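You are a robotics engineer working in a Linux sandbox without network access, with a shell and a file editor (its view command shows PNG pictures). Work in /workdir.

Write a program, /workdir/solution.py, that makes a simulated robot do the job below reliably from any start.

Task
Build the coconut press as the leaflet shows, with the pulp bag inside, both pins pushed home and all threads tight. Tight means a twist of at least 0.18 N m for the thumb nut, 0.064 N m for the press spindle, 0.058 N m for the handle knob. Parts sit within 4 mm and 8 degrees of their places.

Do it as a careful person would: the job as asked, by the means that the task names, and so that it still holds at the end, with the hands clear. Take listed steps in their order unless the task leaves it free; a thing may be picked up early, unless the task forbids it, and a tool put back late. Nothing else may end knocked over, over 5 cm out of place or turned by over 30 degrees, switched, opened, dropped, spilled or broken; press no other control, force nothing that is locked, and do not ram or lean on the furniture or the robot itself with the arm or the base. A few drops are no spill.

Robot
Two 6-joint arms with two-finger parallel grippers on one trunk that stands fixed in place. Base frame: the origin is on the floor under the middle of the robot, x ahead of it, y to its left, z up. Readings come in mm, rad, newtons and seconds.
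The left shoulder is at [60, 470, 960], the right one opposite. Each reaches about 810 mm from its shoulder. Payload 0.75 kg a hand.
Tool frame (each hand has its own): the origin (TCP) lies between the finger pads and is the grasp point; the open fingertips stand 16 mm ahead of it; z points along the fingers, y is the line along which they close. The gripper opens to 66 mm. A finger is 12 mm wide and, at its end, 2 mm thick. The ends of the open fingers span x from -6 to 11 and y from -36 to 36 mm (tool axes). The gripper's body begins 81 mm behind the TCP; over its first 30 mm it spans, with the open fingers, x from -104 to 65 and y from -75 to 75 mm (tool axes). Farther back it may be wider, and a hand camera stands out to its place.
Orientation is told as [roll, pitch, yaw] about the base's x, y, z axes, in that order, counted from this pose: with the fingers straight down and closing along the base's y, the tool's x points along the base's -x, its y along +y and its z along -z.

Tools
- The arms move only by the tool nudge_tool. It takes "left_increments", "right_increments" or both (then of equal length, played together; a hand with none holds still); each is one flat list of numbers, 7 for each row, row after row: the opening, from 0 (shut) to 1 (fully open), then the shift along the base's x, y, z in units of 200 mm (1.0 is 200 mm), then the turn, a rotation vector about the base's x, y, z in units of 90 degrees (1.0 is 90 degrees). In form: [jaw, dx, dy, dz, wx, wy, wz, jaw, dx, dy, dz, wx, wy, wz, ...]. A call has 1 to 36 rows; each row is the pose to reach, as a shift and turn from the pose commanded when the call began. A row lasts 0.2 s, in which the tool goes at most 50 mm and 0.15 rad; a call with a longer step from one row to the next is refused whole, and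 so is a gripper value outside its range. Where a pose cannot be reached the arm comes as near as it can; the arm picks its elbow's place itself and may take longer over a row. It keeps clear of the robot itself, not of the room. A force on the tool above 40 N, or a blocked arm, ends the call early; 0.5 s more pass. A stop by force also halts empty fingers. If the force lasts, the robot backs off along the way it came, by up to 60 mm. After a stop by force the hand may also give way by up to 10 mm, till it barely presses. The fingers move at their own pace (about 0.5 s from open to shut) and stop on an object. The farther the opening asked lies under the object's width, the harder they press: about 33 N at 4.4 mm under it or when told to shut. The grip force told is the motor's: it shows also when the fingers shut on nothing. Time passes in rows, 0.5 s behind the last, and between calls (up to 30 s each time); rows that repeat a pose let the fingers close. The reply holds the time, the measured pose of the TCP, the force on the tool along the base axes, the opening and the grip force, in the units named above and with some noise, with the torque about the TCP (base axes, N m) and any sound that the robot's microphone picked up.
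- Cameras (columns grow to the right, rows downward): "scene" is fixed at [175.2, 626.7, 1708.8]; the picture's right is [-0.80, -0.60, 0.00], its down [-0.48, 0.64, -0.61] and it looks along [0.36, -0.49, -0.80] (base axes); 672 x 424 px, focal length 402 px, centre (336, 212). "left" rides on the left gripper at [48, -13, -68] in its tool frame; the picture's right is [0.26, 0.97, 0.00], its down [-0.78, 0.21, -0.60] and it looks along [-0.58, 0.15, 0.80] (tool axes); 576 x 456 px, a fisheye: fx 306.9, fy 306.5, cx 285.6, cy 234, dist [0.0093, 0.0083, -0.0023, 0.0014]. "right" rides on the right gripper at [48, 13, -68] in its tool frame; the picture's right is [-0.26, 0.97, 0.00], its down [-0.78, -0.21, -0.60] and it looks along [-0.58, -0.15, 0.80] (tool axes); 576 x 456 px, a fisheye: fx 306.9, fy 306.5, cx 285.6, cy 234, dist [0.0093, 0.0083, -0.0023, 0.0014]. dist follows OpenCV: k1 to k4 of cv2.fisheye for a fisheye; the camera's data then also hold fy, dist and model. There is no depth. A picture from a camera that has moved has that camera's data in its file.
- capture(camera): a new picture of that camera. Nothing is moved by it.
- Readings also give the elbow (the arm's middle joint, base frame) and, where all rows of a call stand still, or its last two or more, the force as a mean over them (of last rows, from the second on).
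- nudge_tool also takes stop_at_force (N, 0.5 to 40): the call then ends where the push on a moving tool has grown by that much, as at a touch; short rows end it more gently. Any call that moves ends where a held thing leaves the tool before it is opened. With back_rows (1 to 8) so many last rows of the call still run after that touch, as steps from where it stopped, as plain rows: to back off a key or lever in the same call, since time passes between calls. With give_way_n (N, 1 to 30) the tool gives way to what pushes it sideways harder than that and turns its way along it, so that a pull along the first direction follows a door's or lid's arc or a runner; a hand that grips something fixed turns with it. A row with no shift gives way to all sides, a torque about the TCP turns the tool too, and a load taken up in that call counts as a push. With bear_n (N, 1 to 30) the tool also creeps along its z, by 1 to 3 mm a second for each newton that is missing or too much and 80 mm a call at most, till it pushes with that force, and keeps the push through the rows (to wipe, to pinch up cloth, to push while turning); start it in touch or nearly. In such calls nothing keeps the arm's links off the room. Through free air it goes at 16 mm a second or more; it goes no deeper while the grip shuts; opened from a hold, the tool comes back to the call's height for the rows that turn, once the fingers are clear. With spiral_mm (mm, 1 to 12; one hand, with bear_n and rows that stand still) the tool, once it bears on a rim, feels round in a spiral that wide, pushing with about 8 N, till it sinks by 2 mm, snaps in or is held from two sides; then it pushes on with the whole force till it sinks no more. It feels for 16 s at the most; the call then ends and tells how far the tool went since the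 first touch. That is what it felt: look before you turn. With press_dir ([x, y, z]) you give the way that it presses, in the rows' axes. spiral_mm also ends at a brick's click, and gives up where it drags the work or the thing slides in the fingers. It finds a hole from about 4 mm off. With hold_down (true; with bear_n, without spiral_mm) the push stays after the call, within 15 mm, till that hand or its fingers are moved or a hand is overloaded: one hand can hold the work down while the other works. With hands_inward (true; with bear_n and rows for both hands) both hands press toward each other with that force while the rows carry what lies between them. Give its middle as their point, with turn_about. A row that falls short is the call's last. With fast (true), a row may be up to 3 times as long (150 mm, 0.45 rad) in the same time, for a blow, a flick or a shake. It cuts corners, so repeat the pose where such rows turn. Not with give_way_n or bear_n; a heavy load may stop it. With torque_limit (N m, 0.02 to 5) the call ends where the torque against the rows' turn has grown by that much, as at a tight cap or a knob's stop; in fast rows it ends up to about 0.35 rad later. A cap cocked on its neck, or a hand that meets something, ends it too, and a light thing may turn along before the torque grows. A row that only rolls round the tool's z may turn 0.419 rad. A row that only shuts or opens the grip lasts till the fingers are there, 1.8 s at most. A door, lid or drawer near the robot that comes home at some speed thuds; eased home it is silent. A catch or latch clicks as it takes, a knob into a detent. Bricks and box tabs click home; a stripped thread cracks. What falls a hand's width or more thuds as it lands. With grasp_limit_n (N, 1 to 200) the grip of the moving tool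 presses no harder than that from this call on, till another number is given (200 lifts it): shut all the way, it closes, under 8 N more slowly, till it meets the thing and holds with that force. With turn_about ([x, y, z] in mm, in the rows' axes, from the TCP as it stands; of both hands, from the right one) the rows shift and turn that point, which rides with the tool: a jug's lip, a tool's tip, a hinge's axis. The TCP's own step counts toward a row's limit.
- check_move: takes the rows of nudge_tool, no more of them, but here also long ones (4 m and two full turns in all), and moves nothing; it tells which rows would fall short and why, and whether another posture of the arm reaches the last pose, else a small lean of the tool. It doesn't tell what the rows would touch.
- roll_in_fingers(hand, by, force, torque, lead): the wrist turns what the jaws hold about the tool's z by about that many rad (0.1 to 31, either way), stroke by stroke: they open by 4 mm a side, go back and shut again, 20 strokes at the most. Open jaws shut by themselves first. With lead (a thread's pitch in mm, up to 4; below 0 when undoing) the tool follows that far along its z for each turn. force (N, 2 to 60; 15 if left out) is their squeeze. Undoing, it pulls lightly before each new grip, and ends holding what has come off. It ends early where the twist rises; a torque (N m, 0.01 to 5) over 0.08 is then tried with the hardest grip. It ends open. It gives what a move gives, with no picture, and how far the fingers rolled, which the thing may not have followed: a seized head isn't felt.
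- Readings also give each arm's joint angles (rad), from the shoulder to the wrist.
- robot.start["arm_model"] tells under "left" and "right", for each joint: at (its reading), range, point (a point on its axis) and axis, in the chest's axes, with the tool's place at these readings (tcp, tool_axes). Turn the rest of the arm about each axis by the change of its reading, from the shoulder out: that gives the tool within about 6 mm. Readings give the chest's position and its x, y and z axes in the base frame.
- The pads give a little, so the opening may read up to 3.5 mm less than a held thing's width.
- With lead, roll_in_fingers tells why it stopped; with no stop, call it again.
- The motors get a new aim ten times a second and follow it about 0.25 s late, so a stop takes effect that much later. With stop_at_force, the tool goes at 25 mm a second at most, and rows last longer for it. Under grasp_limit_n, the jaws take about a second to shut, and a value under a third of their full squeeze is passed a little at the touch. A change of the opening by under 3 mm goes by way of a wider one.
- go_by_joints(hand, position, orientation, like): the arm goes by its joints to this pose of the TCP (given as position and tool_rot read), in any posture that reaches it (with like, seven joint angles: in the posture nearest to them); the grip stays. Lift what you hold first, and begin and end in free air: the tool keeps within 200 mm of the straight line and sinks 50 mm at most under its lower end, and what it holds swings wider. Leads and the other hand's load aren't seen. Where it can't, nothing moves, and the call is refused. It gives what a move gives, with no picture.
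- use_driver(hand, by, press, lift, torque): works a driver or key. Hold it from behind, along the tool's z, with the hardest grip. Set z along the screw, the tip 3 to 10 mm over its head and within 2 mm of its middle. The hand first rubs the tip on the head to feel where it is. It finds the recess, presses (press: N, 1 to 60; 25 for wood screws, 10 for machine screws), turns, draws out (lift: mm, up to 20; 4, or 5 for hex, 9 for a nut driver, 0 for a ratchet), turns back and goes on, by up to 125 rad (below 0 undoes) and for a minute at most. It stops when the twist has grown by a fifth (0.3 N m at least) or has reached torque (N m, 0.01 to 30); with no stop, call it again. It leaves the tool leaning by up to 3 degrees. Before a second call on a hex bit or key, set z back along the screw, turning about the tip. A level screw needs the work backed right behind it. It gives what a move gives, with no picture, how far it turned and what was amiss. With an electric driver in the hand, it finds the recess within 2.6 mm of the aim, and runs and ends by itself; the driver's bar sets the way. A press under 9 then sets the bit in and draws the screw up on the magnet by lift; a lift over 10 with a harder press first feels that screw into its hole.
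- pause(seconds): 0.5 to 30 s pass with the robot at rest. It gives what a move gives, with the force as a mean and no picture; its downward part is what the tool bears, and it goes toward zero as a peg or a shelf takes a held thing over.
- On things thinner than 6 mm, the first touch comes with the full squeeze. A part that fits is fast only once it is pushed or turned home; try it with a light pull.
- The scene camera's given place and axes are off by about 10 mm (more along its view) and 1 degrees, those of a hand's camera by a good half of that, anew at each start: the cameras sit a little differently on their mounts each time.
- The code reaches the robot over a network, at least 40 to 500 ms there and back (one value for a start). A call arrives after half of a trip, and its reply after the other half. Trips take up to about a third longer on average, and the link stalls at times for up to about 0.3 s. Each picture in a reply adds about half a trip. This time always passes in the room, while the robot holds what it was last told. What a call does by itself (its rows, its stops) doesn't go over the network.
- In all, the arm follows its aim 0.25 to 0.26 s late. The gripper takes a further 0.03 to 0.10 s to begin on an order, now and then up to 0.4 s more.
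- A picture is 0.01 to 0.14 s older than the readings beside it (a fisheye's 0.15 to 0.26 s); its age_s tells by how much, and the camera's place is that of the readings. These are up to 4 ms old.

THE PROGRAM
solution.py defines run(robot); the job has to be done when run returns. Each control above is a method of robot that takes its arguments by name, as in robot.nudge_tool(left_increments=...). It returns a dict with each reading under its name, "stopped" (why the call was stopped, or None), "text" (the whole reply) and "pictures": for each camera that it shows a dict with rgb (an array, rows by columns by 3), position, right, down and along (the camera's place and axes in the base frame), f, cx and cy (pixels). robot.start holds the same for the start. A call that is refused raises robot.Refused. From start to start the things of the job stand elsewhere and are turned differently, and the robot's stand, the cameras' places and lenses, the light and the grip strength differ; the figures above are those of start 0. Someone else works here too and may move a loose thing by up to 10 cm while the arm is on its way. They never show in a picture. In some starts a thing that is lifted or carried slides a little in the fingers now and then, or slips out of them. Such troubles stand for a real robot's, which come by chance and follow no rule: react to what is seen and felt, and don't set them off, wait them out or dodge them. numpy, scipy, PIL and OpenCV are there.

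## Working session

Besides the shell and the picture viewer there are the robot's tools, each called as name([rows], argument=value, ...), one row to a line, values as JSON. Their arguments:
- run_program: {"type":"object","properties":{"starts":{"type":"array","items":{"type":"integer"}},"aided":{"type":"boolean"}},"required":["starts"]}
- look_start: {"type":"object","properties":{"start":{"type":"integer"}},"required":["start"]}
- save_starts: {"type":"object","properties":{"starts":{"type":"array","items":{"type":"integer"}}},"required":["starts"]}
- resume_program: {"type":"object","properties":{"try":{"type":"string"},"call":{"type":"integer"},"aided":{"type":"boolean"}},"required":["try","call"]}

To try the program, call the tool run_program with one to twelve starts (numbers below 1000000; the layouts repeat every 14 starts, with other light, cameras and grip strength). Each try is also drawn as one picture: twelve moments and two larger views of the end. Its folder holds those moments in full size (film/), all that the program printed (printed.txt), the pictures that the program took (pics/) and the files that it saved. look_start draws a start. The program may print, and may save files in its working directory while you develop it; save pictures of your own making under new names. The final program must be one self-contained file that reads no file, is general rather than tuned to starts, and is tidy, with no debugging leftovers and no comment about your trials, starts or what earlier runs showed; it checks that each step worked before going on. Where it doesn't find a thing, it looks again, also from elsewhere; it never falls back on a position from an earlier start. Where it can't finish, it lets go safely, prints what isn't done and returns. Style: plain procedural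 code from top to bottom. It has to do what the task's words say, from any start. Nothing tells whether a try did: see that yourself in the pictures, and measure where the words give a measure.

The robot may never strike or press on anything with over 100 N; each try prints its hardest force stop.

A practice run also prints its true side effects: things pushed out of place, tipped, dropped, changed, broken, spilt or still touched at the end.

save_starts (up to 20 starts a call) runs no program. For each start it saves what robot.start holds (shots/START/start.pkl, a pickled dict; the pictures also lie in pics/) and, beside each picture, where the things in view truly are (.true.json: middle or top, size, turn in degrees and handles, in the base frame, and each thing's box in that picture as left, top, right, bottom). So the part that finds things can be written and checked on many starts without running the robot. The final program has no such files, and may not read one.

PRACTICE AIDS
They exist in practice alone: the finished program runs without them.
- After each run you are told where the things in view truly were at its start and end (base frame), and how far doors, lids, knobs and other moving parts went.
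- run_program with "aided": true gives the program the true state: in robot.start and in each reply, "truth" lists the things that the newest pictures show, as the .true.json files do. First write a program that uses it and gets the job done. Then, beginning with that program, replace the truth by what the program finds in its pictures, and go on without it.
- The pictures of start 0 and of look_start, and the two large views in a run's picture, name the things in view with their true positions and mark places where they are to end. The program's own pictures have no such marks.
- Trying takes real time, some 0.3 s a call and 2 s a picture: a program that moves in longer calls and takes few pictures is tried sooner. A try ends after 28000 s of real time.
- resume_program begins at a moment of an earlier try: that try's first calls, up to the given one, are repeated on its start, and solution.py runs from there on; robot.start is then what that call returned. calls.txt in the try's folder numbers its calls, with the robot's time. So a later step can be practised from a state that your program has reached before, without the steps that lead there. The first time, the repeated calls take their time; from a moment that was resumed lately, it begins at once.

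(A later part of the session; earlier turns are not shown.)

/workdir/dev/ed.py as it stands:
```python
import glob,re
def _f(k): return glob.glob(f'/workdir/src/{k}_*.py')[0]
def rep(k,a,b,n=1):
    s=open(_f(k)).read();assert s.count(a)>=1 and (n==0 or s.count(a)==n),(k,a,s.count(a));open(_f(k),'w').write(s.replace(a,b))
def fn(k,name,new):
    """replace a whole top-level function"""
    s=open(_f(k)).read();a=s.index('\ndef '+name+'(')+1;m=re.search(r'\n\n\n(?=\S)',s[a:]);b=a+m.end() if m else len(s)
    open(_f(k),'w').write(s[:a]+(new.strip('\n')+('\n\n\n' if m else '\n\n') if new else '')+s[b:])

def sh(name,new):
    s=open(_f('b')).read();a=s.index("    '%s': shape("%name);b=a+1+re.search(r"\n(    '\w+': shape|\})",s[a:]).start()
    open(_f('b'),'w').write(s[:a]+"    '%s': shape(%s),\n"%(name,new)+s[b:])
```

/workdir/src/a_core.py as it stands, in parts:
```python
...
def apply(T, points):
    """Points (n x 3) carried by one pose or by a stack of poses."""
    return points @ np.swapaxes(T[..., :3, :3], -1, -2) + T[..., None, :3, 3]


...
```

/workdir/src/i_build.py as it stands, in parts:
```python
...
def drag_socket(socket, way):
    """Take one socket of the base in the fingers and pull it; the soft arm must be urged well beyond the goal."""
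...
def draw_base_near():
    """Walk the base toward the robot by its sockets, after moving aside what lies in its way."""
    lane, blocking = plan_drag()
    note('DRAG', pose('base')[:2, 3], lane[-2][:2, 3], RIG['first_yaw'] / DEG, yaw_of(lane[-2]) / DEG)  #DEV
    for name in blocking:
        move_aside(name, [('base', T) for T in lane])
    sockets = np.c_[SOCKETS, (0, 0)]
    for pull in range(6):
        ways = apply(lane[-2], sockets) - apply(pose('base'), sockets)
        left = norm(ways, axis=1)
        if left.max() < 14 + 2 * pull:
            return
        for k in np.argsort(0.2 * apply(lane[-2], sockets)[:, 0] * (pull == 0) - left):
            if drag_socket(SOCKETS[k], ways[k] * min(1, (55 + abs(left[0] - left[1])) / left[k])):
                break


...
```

```bash
cd /workdir; cat src/e_move.py src/f_survey.py
```

```text
# ---------------------------------------------------------------- moving without bumping into things

FINGER_BALLS = np.array([(x, y, z, r) for xs, y, z, r in (
    ((-0.2, 3, 6.2), 1.5, 14.2, 1.8), ((-1.5, 3, 6.5), 3.2, 9, 3), ((-2.5, 6), 5.5, 1, 5), ((-5, 6), 9, -10, 7.5),
    ((-8, 7), 13, -22, 10), ((-12, 10), 15.5, -36, 11), ((-16, 0, 16), 18, -50, 12), ((-10, 10), 18, -64, 12))
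    for x in xs])
HAND_BALLS = np.array([(0, y, -84, 24) for y in (-60, -30, 0, 30, 60)] + [
    (51, 14, -79, 20), (30, 10, -97, 22), (-92, 0, -114, 35), (-60, 0, -114, 34), (-10, 0, -110, 39), (0, 0, -155, 38),
    (0, 0, -200, 42)])
TRUNK = [box(181, 700, 0, 841)] + [tube(0, 108, 0, 970, SHOULDER[h][:2]) for h in HANDS]


def hand_balls(h, T, opening):
    """Centres and radii of balls that cover the hand, for a stack of tool poses."""
    finger = FINGER_BALLS + (0, min(opening, FULL_OPEN) / 2, 0, 0)
    hand = np.vstack([finger, finger * (1, -1, 1, 1), HAND_BALLS * (1, SIDE[h], 1, 1)])
    return apply(T, hand[:, :3]), hand[:, 3]


def balls(h, q, opening):
    """The same for hand and forearm, for a stack of joint angles."""
    F = frames(h, q)
    hand, radii = hand_balls(h, F[6], opening)
    elbow, wrist = F[2][:, None, :3, 3], F[3][:, None, :3, 3]
    forearm = elbow + (wrist - elbow) * np.linspace(0, 0.85, 6)[:, None]
    return np.concatenate([hand, forearm], 1), np.r_[radii, np.full(6, 45)]


def balls_now(h):
    return balls(h, joints(h)[None], ARM[h]['width'])


def distance(points, solids):
    """Signed distance from points to the nearest of some solids."""
    nearest = np.full(points.shape[:-1], np.inf)
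    for is_round, x, y, a, b, z0, z1 in solids:
        dx, dy = points[..., 0] - x, points[..., 1] - y
        r = np.hypot(dx, dy)
        sides = [np.maximum(r - b, a - r) if a else r - b] if is_round else [np.abs(dx) - a, np.abs(dy) - b]
        gaps = np.array(sides + [np.maximum(points[..., 2] - z1, z0 - points[..., 2])])
        nearest = np.minimum(nearest, norm(np.maximum(gaps, 0), axis=0) + np.minimum(gaps.max(0), 0))
    return nearest


def held(h):
    return next((name for name, part in PART.items() if part['holder'] == h), None)


def gaps_to_room(points, radii, skip=()):
    """For each set of balls, its gap to the table, the wall, the trunk and every part that stands about."""
    gaps = [(gap - radii).min(1) for gap in (points[..., 2] - TABLE, points[..., 1] + 680, distance(points, TRUNK))]
    for name, part in PART.items():
        if name not in skip and not part['lost']:
            local = apply(inv(pose(name)), points)
            gap = norm(local, axis=-1) - shape_of(name)['radius'] - radii
            near = gap < 30
            gap[near] = distance(local[near], shape_of(name)['solids']) - np.broadcast_to(radii, gap.shape)[near]
            gaps.append(gap.min(1))
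    return np.array(gaps)


def gap_between(one, other):
    (A, a), (B, b) = one, other
    square = (A * A).sum(-1)[..., None] + (B * B).sum(-1)[..., None, :] - 2 * A @ np.swapaxes(B, -1, -2)
    return (np.sqrt(np.maximum(square, 0)) - a[:, None] - b).min((-1, -2))


def clearance(h, q):
    """The least gap of the arm and its load to anything else, for a stack of joint angles."""
    points, radii = balls(h, q, ARM[h]['width'])
    load = held(h)
    if load:
        edges = shape_of(load)['edges'][::2]
        points = np.concatenate([points, apply(forward(h, q) @ PART[load]['T'], edges[:, :3])], 1)
        radii = np.r_[radii, np.abs(edges[:, 6])]
    return np.minimum(gaps_to_room(points, radii, (load,)).min(0), gap_between((points, radii), balls_now(OTHER[h])))


def strain(h, T):
    """How awkward tool poses are for the arm; infinite where it cannot take them."""
    q, far = inverse(h, T)
    margin = np.concatenate([np.minimum(q - JOINT_LOW, JOINT_HIGH - q) / 0.12, (REACH - far[..., None]) / 14], -1)
    return np.where(margin.min(-1) > 0, np.exp(-np.maximum(margin, 0)).sum(-1) + 0.03 * (q[..., 3] ** 2), np.inf)


def effort(h, T, opening, skip=(), overlap=2.):
    """The strain of a stack of tool poses, and a cost for coming near things."""
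    cost = strain(h, T)
    fine = np.isfinite(cost)
    if fine.any():
        gaps = gaps_to_room(*balls(h, inverse(h, T[fine])[0], opening), skip)
        nearness = (np.exp(-np.maximum(gaps, 0) / 4) + 3 * np.maximum(-gaps, 0)).sum(0)
        cost[fine] += np.where(gaps.min(0) > -overlap, nearness, np.inf)
    return cost


def blindness(h, T, name, ease=8):
    """A cost for tool poses from which little of a part falls in the free part of the picture."""
    X = apply(inv(T @ camera_mount(h, np.zeros(6))) @ pose(name), shape_of(name)['edges'][::7, :3])
    across, down = np.abs(np.arctan2(X[..., 0], X[..., 2])), np.arctan2(X[..., 1], X[..., 2])
    return 5 * np.exp(-ease * np.mean((across < 0.9) & (down > -0.72) & (down < 0.35 * across - 0.1), axis=-1))


def find_route(h, start, end):
    """Joint angles to go through so as to keep clear; near its ends the way may be as tight as they are."""
    ends = np.array([start, end])
    tips, gaps, random = forward(h, ends)[:, :3, 3], clearance(h, ends), RIG['random']

    def is_free(a, b, slope):
        q = np.linspace(a, b, int(np.abs((b - a) * (45, 45, 35, 20, 20, 12)).max()) + 3)
        needed = gaps - 1.5 + slope * norm(forward(h, q)[:, None, :3, 3] - tips, axis=-1)
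        return np.all(clearance(h, q) > np.minimum(needed.min(1), 170 * slope))

    def raised(q, rise, scatter):
        T = forward(h, q)
        inward = (SHOULDER[h] - T[:3, 3]) * (1, 1, 0)
        ways = np.array([UP, inward / norm(inward), -T[:3, 2], random.normal(size=3)])
        T = shift(rise * ((1, 0.25, 0, 0) + scatter * random.random(4) * (-1, 1, 1, 1)) @ ways) @ T
        return np.clip(inverse(h, T)[0], JOINT_LOW + (0, 0, 0.35, 0, 0, 0), JOINT_HIGH)

    trees = [[start]], [[end]]
    for attempt in range(-1, 600):
        slope, side = 0.13 if attempt < 200 else 0.06, attempt % 2
        if attempt >= 0:
            branch = trees[side][random.integers(len(trees[side])) * (attempt > 7)]
            q = raised(branch[-1], (40, 80, 130, 190)[attempt // 2 % 4], attempt > 7)
            q = q + (ends[1 - side] - q) * random.random(6) * (len(branch) > 1)
            if not is_free(branch[-1], q, slope):
                continue
            trees[side].append(branch + [q])
        for other in sorted(trees[1 - side], key=lambda branch: norm(branch[-1] - trees[side][-1][-1]))[:3]:
            if is_free(trees[side][-1][-1], other[-1], slope):
                return (trees[side][-1] + other[::-1])[::1 - 2 * side]
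    raise Failed('there is no free way for the %s arm' % h)


def travel(h, T):
    """Bring the tool to a pose through free air. Friction in a stretched arm can pass for a force, so it may try again."""
    for attempt in range(5):
        route = find_route(h, joints(h), inverse(h, T)[0])
        pace = (0.7 if held(h) else 1) / (1 + attempt / 2)
        if send(h, np.vstack([joint_line(h, a, b, pace) for a, b in zip(route, route[1:])]), 0.1):
            return
        if attempt and inverse(h, tool(h))[1] < REACH - 55:
            break
    raise Failed('the %s arm was stopped on its way' % h)


def glide(h, T, step=10., touching=False):
    """Move the tool along a straight line; where it is meant to touch something, a stop is no failure."""
    for _ in range(3):
        start = tool(h)
        twist = twist_between(start, T)
        count = int(max(norm(twist[:3]), 150 * norm(twist[3:])) / step) + 2
        poses = np.array([twisted(start, twist * share) for share in np.r_[np.arange(1, count) / (count - 0.7), 1]])
        if send(h, inverse(h, poses)[0], 0 if touching else 0.15) or touching or norm((T - tool(h))[:3, 3]) < 4:
            return
    raise Failed('the %s arm was stopped' % h)


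def trim(h, T, local, tolerance=0.5, loose_axis=(0, 0, 0)):
    """Bring the tool to a pose, most exactly at one of its points: each big joint is urged harder till it creeps there."""
    urge, weight = np.full((3, 6), 0.75), np.eye(3) - 0.65 * np.outer(loose_axis, loose_axis)
    for attempt in range(10):
        point, q, command = at(tool(h), local), ARM[h]['read'], inverse(h, ARM[h]['command'])[0]
        miss, J = weight @ (at(T, local) - point), weight @ jacobian(h, joints(h), point)[:3]
        wrist = (inverse(h, T)[0] - joints(h))[3:]
        wrist *= (np.abs(wrist) > 0.016 * tolerance) * (attempt < 2)
        note('  trim', at(T, local) - point, wrist * 1000)  #DEV
        if norm(miss) < tolerance * (1 + attempt / 10) and not wrist.any():
            return
        miss -= J[:, 3:] @ wrist
        steps = [np.linalg.lstsq(np.r_[J * (*use, 0, 0, 0), 25 * np.eye(6)], np.r_[miss, np.zeros(6)], rcond=None)[0].round(6)
                 for use in np.ndindex(2, 2, 2)][not wrist.any():]
        step = min(steps, key=lambda step: norm(miss - J @ step) + 0.25 * np.count_nonzero(step))
        way, used = np.sign(step), (np.sign(step).astype(int), np.arange(6))
        rest = q + lead(h, q, 0)
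        kept = rest + np.clip(command - rest, -JOINT_FRICTION / 2, JOINT_FRICTION / 2)
        kept[3:] = command[3:] + wrist
        push = np.where(way, q + step + lead(h, q, way * urge[used]), kept)
        play(h, [push, push, np.where(way, rest + step / 2, kept)])
        short = way * (q + step - ARM[h]['read']) / (lead(h, q, 1) - lead(h, q, 0))
        urge[used] += np.clip(0.7 * short, -0.3, 0.25) + 0.05 * np.sign(short)


def park(h):
    if norm(tool(h)[:3, 3] - (260, -430 * SIDE[h], 1050)) > 30:
        travel(h, tool_pose((260, -430 * SIDE[h], 1050), 0, 0))


def view_poses(point, far, tilts):
    """Tool poses that have the point in the free part of the picture, at about that distance from the fingers."""
    heading, tilt, roll = np.meshgrid(np.arange(0, 360, 30), tilts, np.arange(0, 360, 45))
    return tool_pose(point, *(DEG * np.array([heading, tilt, roll]).reshape(3, -1))) @ shift((0.25 * far - 10, 0, -far))


def sameness(poses, pics):
    return sum(2 * np.exp(-norm(poses[:, :3, :3] - pic['tool'][:3, :3], axis=(1, 2)))
               + 2 * np.exp(-3 * norm(poses[:, :3, 2] - pic['tool'][:3, 2], axis=1)) for pic in pics)


def look_at(point, far, hands=HANDS, unlike=()):
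    """A picture of the point from an easy pose that differs from those of the given pictures."""
    poses = view_poses(point, far, (0, 15, 30, 45))
    costs = np.array([effort(h, poses, ARM[h]['width']) + effort(h, shift((0, 0, -15)) @ poses, FULL_OPEN)
                      + sameness(poses, unlike) + 2 * (1 + poses[:, 2, 2]) for h in hands])
    k, best = np.unravel_index(costs.argmin(), costs.shape)
    if not np.isfinite(costs.min()):
        raise Failed('no camera can be brought there')
    park(OTHER[hands[k]])
    travel(hands[k], poses[best])
    return snap(hands[k])


def side_views(h, point, names, way):
    """Two unlike poses from which this hand sees the named parts, clear of the other hand as that goes on by way."""
    centres, radii = balls_now(OTHER[h])
    swept = np.hstack([centres, centres + way]), np.r_[radii, radii - 15]
    poses = np.vstack([view_poses(point, far, (40, 55, 70, 85)) for far in (110, 150, 200)])
    cost = effort(h, shift(-20 * UP) @ poses, FULL_OPEN) + norm(poses[:, :3, 3] - point, axis=1) / 60
    poses, cost = poses[np.isfinite(cost)], cost[np.isfinite(cost)]
    q = inverse(h, poses)[0]
    cost += sum(blindness(h, poses, name, 4) for name in names) + (poses[:, 2, 2] + 0.55) ** 2
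    cost[(gap_between(balls(h, q, FULL_OPEN), swept) < 55) | (clearance(h, q) < 25)] = np.inf
    views = []
    while len(views) < 2 and np.isfinite(cost).any():
        views.append(poses[cost.argmin()])
        eyes = (at(poses, (48, 0, -68)) - point)[:, :2]
        cost += 4 * (eyes @ eyes[cost.argmin()] / norm(eyes, axis=1) / norm(eyes[cost.argmin()])) ** 2
    return views[::-1]


# ---------------------------------------------------------------- getting to know the table

SURVEY = [(330, -250, 1040, 0, 0, 0), (290, -70, 1010, 10, -10, 0), (420, -100, 1000, 70, 8, -25),
          (550, -120, 1010, 35, 22, -10), (550, -280, 1010, 0, 5, 0), (540, -450, 1010, 0, 0, -15),
          (400, -460, 1010, 90, -15, -90), (270, -470, 980, 0, -12, 0), (390, -420, 1000, 90, 22, 0),
          (580, -340, 1010, 0, 18, 160), (500, -110, 1010, 40, 25, 150), (350, -190, 960, 90, 0, 0)]
BY_SIZE = ['leaflet', 'pan', 'dish', 'barrel', 'bar', 'disc', 'bag', 'sieve', 'cup', 'handle', 'column 1', 'column 2',
           'pin 1', 'pin 2', 'nut 1', 'nut 2', 'knob', 'spindle', 'washer 1', 'washer 2']
SURE = 0.43


def survey(hands=HANDS):
    """Pictures of the whole table; the list above is for the right hand, and is mirrored for the left."""
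    pics = []
    for h in hands:
        park(OTHER[h])
        for x, y, z, heading, tilt, roll in SURVEY:
            T = tool_pose((x, SIDE[h] * y, z), SIDE[h] * heading * DEG, tilt * DEG, SIDE[h] * roll * DEG)
            if clearance(h, inverse(h, T[None])[0])[0] > 20:
                travel(h, T)
                pics.append(snap(h))
    return pics


def balance_colours(pics):
    """Take each camera's colour cast from the wood of the boards."""
    grid = np.stack(np.meshgrid(np.arange(-150, 151, 10), np.arange(-130, 131, 10), 10), -1).reshape(-1, 3)
    points = np.vstack([apply(pose(name), grid) for name in ('rack', 'board')])
    for h in HANDS:
        own = [(pic, pixels(pic, points)) for pic in pics if pic['hand'] == h]
        light = np.log(np.vstack([sample(pic['rgb'], uv)[sample(pic['clear'], uv)] for pic, uv in own]) + 8.)
        cast = np.median(light - light[:, 1:2], axis=0) - (0.21, 0, -0.33)
        ARM[h]['gain'] = np.exp(-1.07 * cast)
        for pic, _ in own:
            pic['rgb'] = balanced(pic['rgb'], ARM[h]['gain'])


def circle_base(pics):
    """Pictures of the base from several sides, with each hand."""
    middle, views = guesses(pics, 'base', np.eye(4), 1)[0][:3, 3] + 30 * UP, []
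    put('unknown', shift((560, -380, TABLE)), np.zeros(6))
    for h in HANDS[::-1]:
        own = []
        for far in (215, 200, 200, 190, 190):
            own.append(look_at(middle, far, (h,), own))
            observe(own[-1], 'fingers')
        views += own
    PART['unknown']['lost'] = True
    return views


def find_base(views):
    """Find the base in each picture by itself; how the findings differ tells the arms' errors."""
    cov, findings = np.diag([6, 6, 7, 0.03, 0.03, 0.04]) ** 2, []
    for pic in views:
        attend(pic)
        fits = [fit([pic], 'base', T @ turn(2, yaw), cov) for T in guesses([pic], 'base', np.eye(4), 2) for yaw in (0, np.pi)]
        T, _, match = fit([pic], 'base', max(fits, key=lambda result: result[2])[0], cov / 4)
        findings.append((match, pic, inv(pic['camera']) @ T))
    findings = ranked(findings)
    note('base', np.array([f[0] for f in findings]) * 10)  #DEV
    match, pic, seen = findings[0]
    if match < 0.55:
        raise Failed('the base was not found')
    put('base', levelled(pic['camera'] @ seen, TABLE), 12 * FLAT)
    for match, pic, seen in findings:
        attend(pic)
        observe(pic, 'base', 0.58, seen if match > 0.62 else None)


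def yaw_of(T):
    return np.arctan2(T[1, 0], T[0, 0])


def levelled(T, height):
    return shift((*T[:2, 3], height)) @ turn(2, yaw_of(T))


def review(pics, names, least=0.55):
    for pic in pics:
        attend(pic)
        for name in names:
            observe(pic, name, least)
    for pic in pics:
        attend(pic)
    return pics


def find_boards(pics):
    review(pics, [])
    wood = plan_view(pics, TABLE + 10, lambda rgb: likeness(rgb, 'wood')[..., None])[..., 0]
    outline = np.pad(np.pad(np.zeros((152, 132)), 4, constant_values=1), 4, constant_values=-1)
    for name, side in (('rack', -1), ('board', 1)):
        score = cv2.filter2D(wood * (side * MAP[..., 1] > 0), -1, outline, borderType=cv2.BORDER_CONSTANT)
        put(name, shift((*MAP.reshape(-1, 2)[score.argmax()] - CELL / 2, TABLE)), 5 * FLAT)
    review(pics, ['rack', 'board'], 0.62)
    FILTER['cov'] *= 4
    review(pics, ['fingers', 'base', 'rack', 'board'])


def calibrate():
    """Learn both arms' errors from the fingers, the base and the two boards. Gives the pictures taken."""
    for h in HANDS:
        park(h)
        for opening in (25, 45, FULL_OPEN):
            set_jaw(h, opening)
            observe(snap(h), 'fingers')
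    pics = survey()
    views = circle_base(pics)
    find_base(views)
    pics = views + sorted(pics, key=lambda pic: norm(pic['camera'][:2, 3] - pose('base')[:2, 3]))
    find_boards(pics)
    balance_colours(pics)
    return pics


def rests_of(name, fallen=False):
    """The ways in which a part may rest on a level place."""
    rests = {'leaflet': [turn(1, 30 * DEG)],
             'pin': [shift((50, 0, 15)) @ turn(1, -90 * DEG), shift((50, 0, 2)) @ turn(1, -81 * DEG)][:1 + fallen],
             'column': [np.eye(4), shift((90, 0, 7)) @ turn(1, -90 * DEG)][:1 + fallen],
             'nut': [np.eye(4), shift((7, 0, 13.7)) @ turn(1, -90 * DEG)][:1 + fallen],
             'knob': [np.eye(4), shift((8, 0, 12)) @ turn(1, -90 * DEG)][:1 + fallen],
             'spindle': [np.eye(4), shift((45, 0, 8)) @ turn(1, -84 * DEG)]}
    return rests.get(name.split()[0], [np.eye(4)])


def with_hole_found(pics, name, T):
    """A column's pose, turned by a quarter if need be: its faces mirror the wood, but its cross hole looks grey."""
    def greyness(U):
        faces = [(pic, *in_sight(pic, name, U, line((0, y, 21), (0, y, 48), 16)[:, :3])) for pic in pics for y in (-7.3, 7.3)]
        tints = [np.log(sample(pic['rgb'], uv) + 8.) @ (-1, 0, 1) for pic, _, uv, seen in faces if seen[5:].all()]
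        return sum(tint[:8].max() - tint[8:].max() for tint in tints) + 0.4 * abs(U[:3, 1] @ pose('rack')[:3, 0])

    note('hole', greyness(T), greyness(T @ turn(2, np.pi / 2)))  #DEV
    return max(T, T @ turn(2, np.pi / 2), key=greyness)


def glance(point, count):
    """Pictures of a place from several sides."""
    pics = []
    for _ in range(count):
        pics.append(steadied(look_at(point, 170, [h for h in HANDS if not held(h)], pics)))
    return pics


def look_round(name, poses):
    """Search close pictures for a part, at and round the given poses. Gives the best score and pose."""
    pics = glance(at(poses[0], shape_of(name)['paint'].mean(0)), 4)
    found = search(pics, name, rests_of(name, True), poses[0][:3, 3]) + [judge(pics, name, T) for T in poses]
    score, T = ranked(found)[0]
    note('LOCATE', name, score, T[:3, 3], T[2, 2])  #DEV
    return score, with_hole_found(pics, name, T) if name.startswith('column') else T, pics


def locate(name, poses=(), pics=None):
    """Find a part: round the given poses, else all over the table, with a close look at the likeliest places."""
    found = [look_round(name, poses)] if len(poses) else [(0,)]
    if found[0][0] < SURE:
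        pics = pics or review(survey(), ['rack', 'board', 'base'])
        for score, T in search(pics, name, rests_of(name, True))[:3]:
            if ranked(found)[0][0] < SURE and score > 0.22 and min(norm(T[:3, 3] - SHOULDER[h]) for h in HANDS) < 820:
                found.append(look_round(name, [T]))
    if ranked(found)[0][0] < (SURE if name.startswith('washer') else 0.3):
        PART[name].update(lost=name != 'base' and not PART[name]['built'], doubt=False)
        return False
    _, T, pics = ranked(found)[0]
    if name == 'base':
        change = levelled(T, TABLE) @ inv(pose(name))
        for part in [PART[name]] + [part for part in PART.values() if part['built']]:
            part.update(T=change @ part['T'], doubt=False)
        slacken(name, 3)
        review(pics, ['rack', 'board', 'base'])
    else:
        put(name, T, LOOSE)
    return True


def take_stock():
    """Find all parts, and look closely at those that are in doubt. One that lies hidden is sought when it is needed."""
    pics, unsure = calibrate(), []
    for name in BY_SIZE:
        score, T = search(pics, name, rests_of(name))[0]
        put(name, with_hole_found(pics, name, T) if name.startswith('column') else T, LOOSE)
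        PART[name]['lost'] = score < 0.25
        if score < SURE and name != 'leaflet':
            note('STOCK', name, score)  #DEV
            unsure.append(name)
    for name in unsure:
        locate(name, pics=review(pics, []))
    RIG.update(swapped=bool(pose('base')[0, 0] > 0), first_yaw=yaw_of(pose('base')))
```

```bash
cd /workdir; cat src/a_core.py; cat dev/dry.py
```

```text
"""Build the coconut press with two arms, guided by the two hand cameras.

Lengths are in mm, angles in rad, poses are 4 x 4 matrices. The arms are read with an error of some degrees, so one
Kalman filter keeps the errors of both arms and the poses of all parts, fed by fitting edge models to the pictures.
"""
import cv2
import numpy as np
from scipy.spatial.transform import Rotation

HANDS = ('left', 'right')
OTHER = {'left': 'right', 'right': 'left'}
SIDE = {'left': -1, 'right': 1}
SHOULDER = {'left': np.array([60., 470, 960]), 'right': np.array([60., -470, 960])}
ELBOW_OFFSET, LINK, WRIST_TO_TCP, FULL_OPEN = 59.55, 300., 199.74, 66.
JOINT_LOW = np.array([-0.9, -1.3, 0.2, -2.3, 0.22, -2.9])
JOINT_HIGH = np.array([1.7, 1.21, 2.85, 2.3, 2.08, 2.9])
JOINT_STIFFNESS = np.array([200., 265, 227, 78, 37, 10.4]) * 1000
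JOINT_PLAY = np.array([2., 1.6, 2, 3, 3, 4]) / 1000
JOINT_FRICTION = np.array([2.4, 6.5, 6, 2.4, 3.2, 2.8]) / 1000
SAG = np.array([[0, 54, 0, 0, 0, 0], [0, 46.5, 18.5, 0, 0, 0], [0, 22, 9, 41, 23.5, 0]]) / 1e6
LEARN_LIMIT = np.array([[1, 6, 3, 1, 1, 1], [1.5, 6, 3, 1, 1, 1]]) / 1000
WEIGHTS = {'column': 1, 'pan': 0.9, 'dish': 1.1, 'barrel': 1.2, 'bag': 1.5, 'disc': 0.8, 'bar': 2}
REACH = 597.
PAD = np.array([3., 0, 9])
TABLE = 740.
DEG = np.pi / 180
UP = np.array([0., 0, 1])
inv, norm = np.linalg.inv, np.linalg.norm

RIG = {}
ARM = {}
PART = {}
FILTER = {}


class Failed(Exception):
    """A step did not work."""


def note(*words, seen=None):  #DEV
    pass  #DEV


# ---------------------------------------------------------------- poses and kinematics

def shift(v):
    v = np.asarray(v, float)
    T = np.tile(np.eye(4), v.shape[:-1] + (1, 1))
    T[..., :3, 3] = v
    return T


def turn(axis, angle):
    angle = np.asarray(angle, float)
    T = np.tile(np.eye(4), angle.shape + (1, 1))
    i, j = (axis + 1) % 3, (axis + 2) % 3
    T[..., i, i] = T[..., j, j] = np.cos(angle)
    T[..., j, i] = np.sin(angle)
    T[..., i, j] = -T[..., j, i]
    return T


def spin(vector):
    T = np.eye(4)
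    T[:3, :3] = cv2.Rodrigues(np.array(vector, float))[0]
    return T


def apply(T, points):
    """Points (n x 3) carried by one pose or by a stack of poses."""
    return points @ np.swapaxes(T[..., :3, :3], -1, -2) + T[..., None, :3, 3]


def at(T, point):
    return T[..., :3, :3] @ np.asarray(point, float) + T[..., :3, 3]


def twisted(T, twist):
    """The pose shifted by twist[:3] and turned about its own origin by twist[3:]."""
    out = spin(twist[3:]) @ T
    out[:3, 3] = T[:3, 3] + twist[:3]
    return out


def twist_between(A, B):
    return np.r_[B[:3, 3] - A[:3, 3], Rotation.from_matrix(B[:3, :3] @ A[:3, :3].T).as_rotvec()]


def lever(offset):
    """Matrix that turns a twist about one point into the same twist about a point that far off."""
    M = np.eye(6)
    M[:3, 3:] = np.cross(np.eye(3), offset).T
    return M


def tool_pose(point, heading, tilt, roll=0.):
    """Fingers down, then leant by tilt so that they point toward heading."""
    return shift(point) @ turn(2, heading) @ turn(1, -np.asarray(tilt)) @ turn(2, roll) @ turn(1, np.pi)


def frames(h, q):
    """The frames of the six joints and of the tool."""
    s = SIDE[h]
    out = [shift(SHOULDER[h]) @ turn(2, s * q[..., 0])]
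    out.append(out[-1] @ turn(1, q[..., 1]))
    out.append(out[-1] @ shift((ELBOW_OFFSET, 0, LINK)) @ turn(1, q[..., 2] - np.pi / 2))
    out.append(out[-1] @ shift((LINK, 0, 0)) @ turn(0, s * q[..., 3]))
    out.append(out[-1] @ turn(1, q[..., 4]))
    out.append(out[-1] @ turn(0, s * q[..., 5]))
    out.append(out[-1] @ shift((WRIST_TO_TCP, 0, 0)) @ turn(1, np.pi / 2))
    return out


def forward(h, q):
    return frames(h, q)[6]


def inverse(h, T):
    """Joint angles for tool poses, and how far the wrist then is from the shoulder."""
    wrist = T[..., :3, 3] - WRIST_TO_TCP * T[..., :3, 2] - SHOULDER[h]
    far, upper, crook = norm(wrist, axis=-1), np.hypot(ELBOW_OFFSET, LINK), np.arctan2(ELBOW_OFFSET, LINK)
    waist = np.arctan2(wrist[..., 1], wrist[..., 0])
    bend = np.arccos(np.clip((far ** 2 - upper ** 2 - LINK ** 2) / (2 * upper * LINK), -1, 1))
    shoulder = np.arccos(wrist[..., 2] / far) - np.arctan2(LINK * np.sin(bend), upper + LINK * np.cos(bend)) - crook
    M = turn(1, np.pi / 2 - shoulder - bend - crook) @ turn(2, -waist) @ T @ turn(1, -np.pi / 2)
    s = SIDE[h]
    return np.stack([s * waist, shoulder, bend + crook, s * np.arctan2(M[..., 1, 0], -M[..., 2, 0]),
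                     np.arccos(np.clip(M[..., 0, 0], -1, 1)), s * np.arctan2(M[..., 0, 1], M[..., 0, 2])], -1), far


def jacobian(h, q, point):
    """Twist of the hand about the point, per joint angle."""
    F = frames(h, q)
    s = SIDE[h]
    axes = np.array([s * F[0][:3, 2], F[1][:3, 1], F[2][:3, 1], s * F[3][:3, 0], F[4][:3, 1], s * F[5][:3, 0]])
    return np.r_[np.cross(axes, point - np.array([T[:3, 3] for T in F[:6]])).T, axes.T]


# ---------------------------------------------------------------- talking to the robot

def take_reply(reply):
    """Keep a reply; the coarse joint readings are refined by the finer reading of the tool's pose."""
    RIG['reply'] = reply
    for h in HANDS:
        q = np.delete(reply[h + '_joint angles'], 2)
        read = shift(reply[h + '_position']) @ turn(1, np.pi)
        read[:3, :3] = Rotation.from_euler('xyz', reply[h + '_tool_rot']).as_matrix() @ read[:3, :3]
        T = forward(h, q)
        weight = np.repeat([10., 2000], 3)
        rows = np.r_[jacobian(h, q, T[:3, 3]) * weight[:, None], 1600 * np.eye(6)]
        q = q + np.linalg.lstsq(rows, np.r_[twist_between(T, read) * weight, np.zeros(6)], rcond=None)[0]
        ARM[h].update(read=q, width=reply[h + '_width'])


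def joint_error(h):
    """What the true joint angles have beyond their readings."""
    x = FILTER['x'][ARM[h]['slot']]
    return x[6:12] + x[12:]


def joints(h):
    return ARM[h]['read'] + joint_error(h)


def tool(h):
    return forward(h, joints(h))


def lead(h, q, way):
    """How far the command must be ahead of joints that move in the given directions, against sag and friction."""
    F = frames(h, q)
    arms = np.diff([jacobian(h, q, F[k][:3, 3])[2] for k in (2, 3, 6)], axis=0, prepend=0)
    sag = (SAG * arms).sum(0) + WEIGHTS.get(str(held(h)).split()[0], 0) * arms.sum(0) / JOINT_STIFFNESS
    friction = JOINT_FRICTION + (0, 0.53 * abs(sag[1]), 0, 0, 0, 0)
    learnt = ARM[h]['learnt']
    return learnt[0] + sag + way * (friction + learnt[1])


def renew_command(h, rise=0.):
    """Rows count from the last command, which is not read back: replace it by one that is known exactly."""
    q = ARM[h]['read']
    T = shift(rise * UP) @ forward(h, q + lead(h, q, 0))
    angles = Rotation.from_matrix((T @ turn(1, np.pi))[:3, :3]).as_euler('xyz')
    try:
        take_reply(RIG['robot'].go_by_joints(hand=h, position=T[:3, 3].tolist(), orientation=angles.tolist()))
    except RIG['robot'].Refused:
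        note('REFUSED renew')  #DEV
        T = forward(h, q)
    ARM[h]['command'] = T


def play(h, commands):
    """Send joint commands, one a row. Tells whether they ran to their end."""
    arm = ARM[h]
    poses = [arm['command']]
    for T in forward(h, np.array(commands)):
        last, gap = poses[-1], twist_between(poses[-1], T)
        count = int(max(norm(gap[:3]) / 49, norm(gap[3:]) / 0.148)) + 1
        poses += [twisted(last, gap * (i + 1) / count) for i in range(count)]
    for first in range(1, len(poses), 36):
        batch = poses[first:first + 36]
        rows = [np.r_[arm['jaw'] / FULL_OPEN, twist_between(arm['command'], T) / np.repeat([200, np.pi / 2], 3)]
                for T in batch]
        take_reply(RIG['robot'].nudge_tool(**{h + '_increments': np.ravel(rows).tolist()}))
        arm['command'] = batch[-1]
        if RIG['reply']['stopped'] or 'out of reach' in RIG['reply']['text']:
            note('STOPPED', RIG['reply']['stopped'], [l for l in RIG['reply']['text'].split('\n') if 'reach' in l])  #DEV
            slipped = held(h) and 'left the tool' in str(RIG['reply']['stopped'])
            renew_command(h)
            if slipped:
                lose(held(h))
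            return False
    return True


def send(h, path, rate=0.):
    """Go through true joint angles, one a row, and end with no strain on the joints."""
    arm = ARM[h]
    path = np.vstack([arm['read'], path - joint_error(h)])
    ways = [np.zeros(6)]
    for step in np.diff(path, axis=0):
        ways.append(np.clip(ways[-1] + step / 0.0008, -1, 1))
    commands = [q + lead(h, q, way) for q, way in zip(path, ways[1:2] + ways[1:])]
    if not play(h, commands + [commands[-1], path[-1] + lead(h, path[-1], 0)]):
        return False
    miss = rate * np.clip(path[-1] - arm['read'], -0.008, 0.008) * (np.abs(ways[-1]) > 0.99)
    arm['learnt'] = np.clip(arm['learnt'] + np.array([miss, miss * ways[-1]]) / 2, -LEARN_LIMIT, LEARN_LIMIT)
    return True


def joint_line(h, start, end, pace=1.):
    """Joint angles from start to end, one a row, easing in and out."""
    probe = forward(h, np.linspace(start, end, 9))
    steps = np.array([twist_between(A, B) for A, B in zip(probe, probe[1:])])
    rows = 8 * max(norm(steps[:, :3], axis=1).max() / 44, norm(steps[:, 3:], axis=1).max() / 0.138) / pace
    weights = np.r_[0.5, np.ones(int(rows)), 0.5, 0.15]
    return start + np.outer(np.cumsum(weights) / weights.sum(), end - start)


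def set_jaw(h, opening, force=200):
    """Open or shut the fingers; the arm keeps its command."""
    if opening and ARM[h]['jaw'] == min(opening, FULL_OPEN):
        return
    ARM[h]['jaw'] = min(opening, FULL_OPEN)
    rows = [ARM[h]['jaw'] / FULL_OPEN, 0, 0, 0, 0, 0, 0] * 2
    take_reply(RIG['robot'].nudge_tool(**{h + '_increments': rows}, grasp_limit_n=force))


def start_up(robot):
    """Set up the state, and give each arm a command that is known exactly."""
    cv2.setNumThreads(1)
    RIG.update(robot=robot, random=np.random.default_rng(0))
    PART.clear()
    spread = np.tile(np.r_[4, 4, 6, [0.01] * 3, [0.014] * 3, [0.04] * 3, JOINT_PLAY], 2)
    FILTER.update(x=np.zeros(36), cov=np.diag(spread ** 2))
    for k, h in enumerate(HANDS):
        ARM[h] = dict(slot=np.arange(18) + 18 * k, jaw=FULL_OPEN, learnt=np.zeros((2, 6)), seen_from=np.zeros(6),
                      gain=np.ones(3))
    take_reply(robot.start)
    for h in HANDS:
        renew_command(h, 3)


"""planner only: perfect arm, parts where the survey found them"""
from off import *
def dry(l,verbose=False):
    S=load();sv(S,l);P,F,_=pickle.load(open(f'st{l}.pkl','rb'));S.PART.update(P);S.FILTER.update(F);S.FILTER['x']*=0;log=[];S.note=lambda *a,**k:(log.append(a),verbose and print(fmt(a)))
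    S.RIG.update(random=np.random.default_rng(0),swapped=bool(S.pose('base')[0,0]>0),first_yaw=S.yaw_of(S.pose('base')))
    for n,p in P.items():
        p['lost']=p.get('score',1)<.3 or (n.startswith('washer') and p['score']<.36);p['built']=False;p['tries']=0;p['slack']=0;p['doubt']=False
        if n.startswith('column'): p['T']=S.shift((*p['T'][:2,3],750))@S.turn(2,np.pi/2)
    for h in S.HANDS: S.ARM[h].update(read=S.inverse(h,S.tool_pose((260,-430*S.SIDE[h],1050),0,0))[0],width=66,jaw=66,load=0)
    def send(h,path,*a,**k):
        assert np.isfinite(path).all();S.ARM[h]['read']=path[-1];return True
    def jaw(h,o,f=0): S.ARM[h].update(jaw=o,width=o or sys._getframe(1).f_locals.get('width',0))
    def slide(h,goal,*a,**k): S.glide(h,goal@S.inv(S.PART[S.held(h)]['T']))
    S.send,S.set_jaw,S.snap,S.observe,S.trim,S.slide_in=send,jaw,lambda h:dict(hand=h,tool=S.tool(h)),lambda *a,**k:True,lambda *a,**k:0,slide
    S.spot=S.is_held=lambda *a:True
    def locate(n,*a):
        f=sys._getframe(1).f_locals
        if 'socket' in f:
            T=S.pose(n);k=np.r_[f['socket'],0];a=S.at(T,k)+f['way'];b=S.at(T,k*(-1,1,1))+.15*f['way'];d=(a-b)*np.sign(k[0]);S.PART[n]['T']=S.shift(a)@S.turn(2,np.arctan2(d[1],d[0]))@S.shift(-k);log.append(('pull',))
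        if 'local' in f:
            T=S.pose(n);a=S.at(T,f['local'])+.8*f['way'];b=S.at(T,f['local']*(-.55,0,1));d=(a-b)*np.sign(f['local'][0])
            S.PART[n]['T']=S.shift(a)@S.turn(2,np.arctan2(d[1],d[0]))@S.shift(-f['local']);log.append(('drawn',))
        return True
    S.locate=locate;S.start_thread=lambda h,g:slide(h,g);S.fit=lambda *a:(0,0,np.random.rand())
    S.twist_on=lambda h:.3*(S.misfit(sys._getframe(1).f_locals['name'])[1]<.5)
    return S,log
if __name__=='__main__':
  for l in eval(sys.argv[1]):
    S,log=dry(l,len(sys.argv)>2);out=[];t0=time.time()
    for n in ['drag']*hasattr(S,'draw_base_near')+S.ORDER:
        log.clear();S.PART.get(n,{})['lost']=False
        try:
            if n=='drag': S.draw_base_near();out.append('%s%d>%d x%d%s'%(np.int32(S.pose('base')[:2,3]),S.RIG['first_yaw']/S.DEG,S.yaw_of(S.pose('base'))/S.DEG,log.count(('pull',)),[a[1] for a in log if a[0]=='clear']));continue
            if n[-1]=='1': S.PART[n[:-1]+'2']['lost']=False;S.pair_up(n[:-2])
            S.build_in(n);out.append(''.join('D%.0f>%.0f'%a[2:4] for a in log if a[0]=='DRAW')+''.join('(%s)'%a[1] for a in log if a[0]=='clear')+n[:4].strip()+n[-1:]*n[-1].isdigit()+':'+''.join('%s%.0f'%(a[3][0],a[2]) for a in log if a[0]=='PLAN')+''.join('/%s%.0f,%.0f'%(a[1][0],*a[2:]) for a in log if a[0]=='STROKE'))
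        except Exception as e:
            out.append('!%s<%s>'%(n,short(e).split(' @')[-1].split()[-1] if 'Failed' in short(e) else short(e)))
            if n!='drag': S.put(n,S.seats(n)[0],S.LOOSE)
            for h in S.HANDS: S.ARM[h]['read']=S.inverse(h,S.tool_pose((260,-430*S.SIDE[h],1050),0,0))[0]
    print(l,*out,round(time.time()-t0))
```

```bash
cd /workdir/dev; python - <<E
from ed import *
rep('i','''        if left.max() < 14 + 2 * pull:
            return
        for k in np.argsort(0.2 * apply(lane[-2], sockets)[:, 0] * (pull == 0) - left):
            if drag_socket(SOCKETS[k], ways[k] * min(1, (55 + abs(left[0] - left[1])) / left[k])):
                break
''','''        order = [k for k in np.argsort(0.2 * apply(lane[-2], sockets)[:, 0] * (pull == 0) - left) if left[k] > 14 + 2 * pull]
        if not any(drag_socket(SOCKETS[k], ways[k] * min(1, (55 + abs(left[0] - left[1])) / left[k])) for k in order):
            return
''')
E
bash D; echo "'nut 1'," > from
```

```text
0 [468  14]6>7 x3['bag', 'washer 2', 'knob'] colu1:h6 D43>41D41>34D35>32bar:p9 wash1:p6 nut1:p7/l40,105/l0,300/l30,150/l40,150 14
1 [399  31]-90>-92 x3['cup', 'nut 1'] colu1:h5 pin1:p6 bar:c14p3/l0,300/r0,300/l25,150/l25,135 17
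2 [409   8]-87>-89 x3['bag'] colu2:h5 wash2:p7/r0,300/l0,300/l35,135/l40,135 9
3 [406  14]-89>-90 x3['nut 2'] colu2:h5 pin2:h6 bar:p6/r0,300/l0,300/l30,135/l35,135 10
4 [439 -17]94>93 x3[] (spindle)pin1:p2 pin2:h10/r0,300/l0,300/r15,165/r20,135 11
5 [367   2]-91>-90 x3['cup', 'nut 1']/l0,300/r0,300/l30,150/l25,135 12
6 [388 -35]-3>-5 x2['washer 1', 'spindle']/r40,120/l0,300/r20,150/r20,135 13
7 [415   2]-90>-88 x3['sieve'] colu1:h6 wash1:p7/l0,300/r0,300/l40,135/r30,105 11
8 [440  -7]-178>-178 x2['sieve', 'nut 1'] pin1:h6 D43>34D36>34D34>33bar:p9/r35,90/r0,300 spin:p6/r20,150 hand:p7/r20,135 21
9 [432  15]3>0 x2['nut 1', 'knob'] colu1:p6 D31>23bar:p4/l35,105/l0,300/l15,165/l20,150 11
10 [410  10]-91>-89 x3['sieve', 'bag', 'nut 1'] colu1:h6 D46>35D41>30D34>26D28>22bar:p7/l0,300/r0,300/l30,135/l40,135 22
11 [472   7]-12>0 x3[] colu1:h7 cup:p7 pan:c4p2 D34>32D32>30bar:p10/l45,90/l0,300/l35,135/l30,120 14
12 [372 -35]-89>-90 x3['disc']/r0,300/l0,300 spin:p9/r0,300/r15,165 11
13 [390 -56]0>0 x3['sieve', 'nut 2'] cup:p6 D33>29bar:p6/r30,120/r0,300/r0,300/r20,165 13
```

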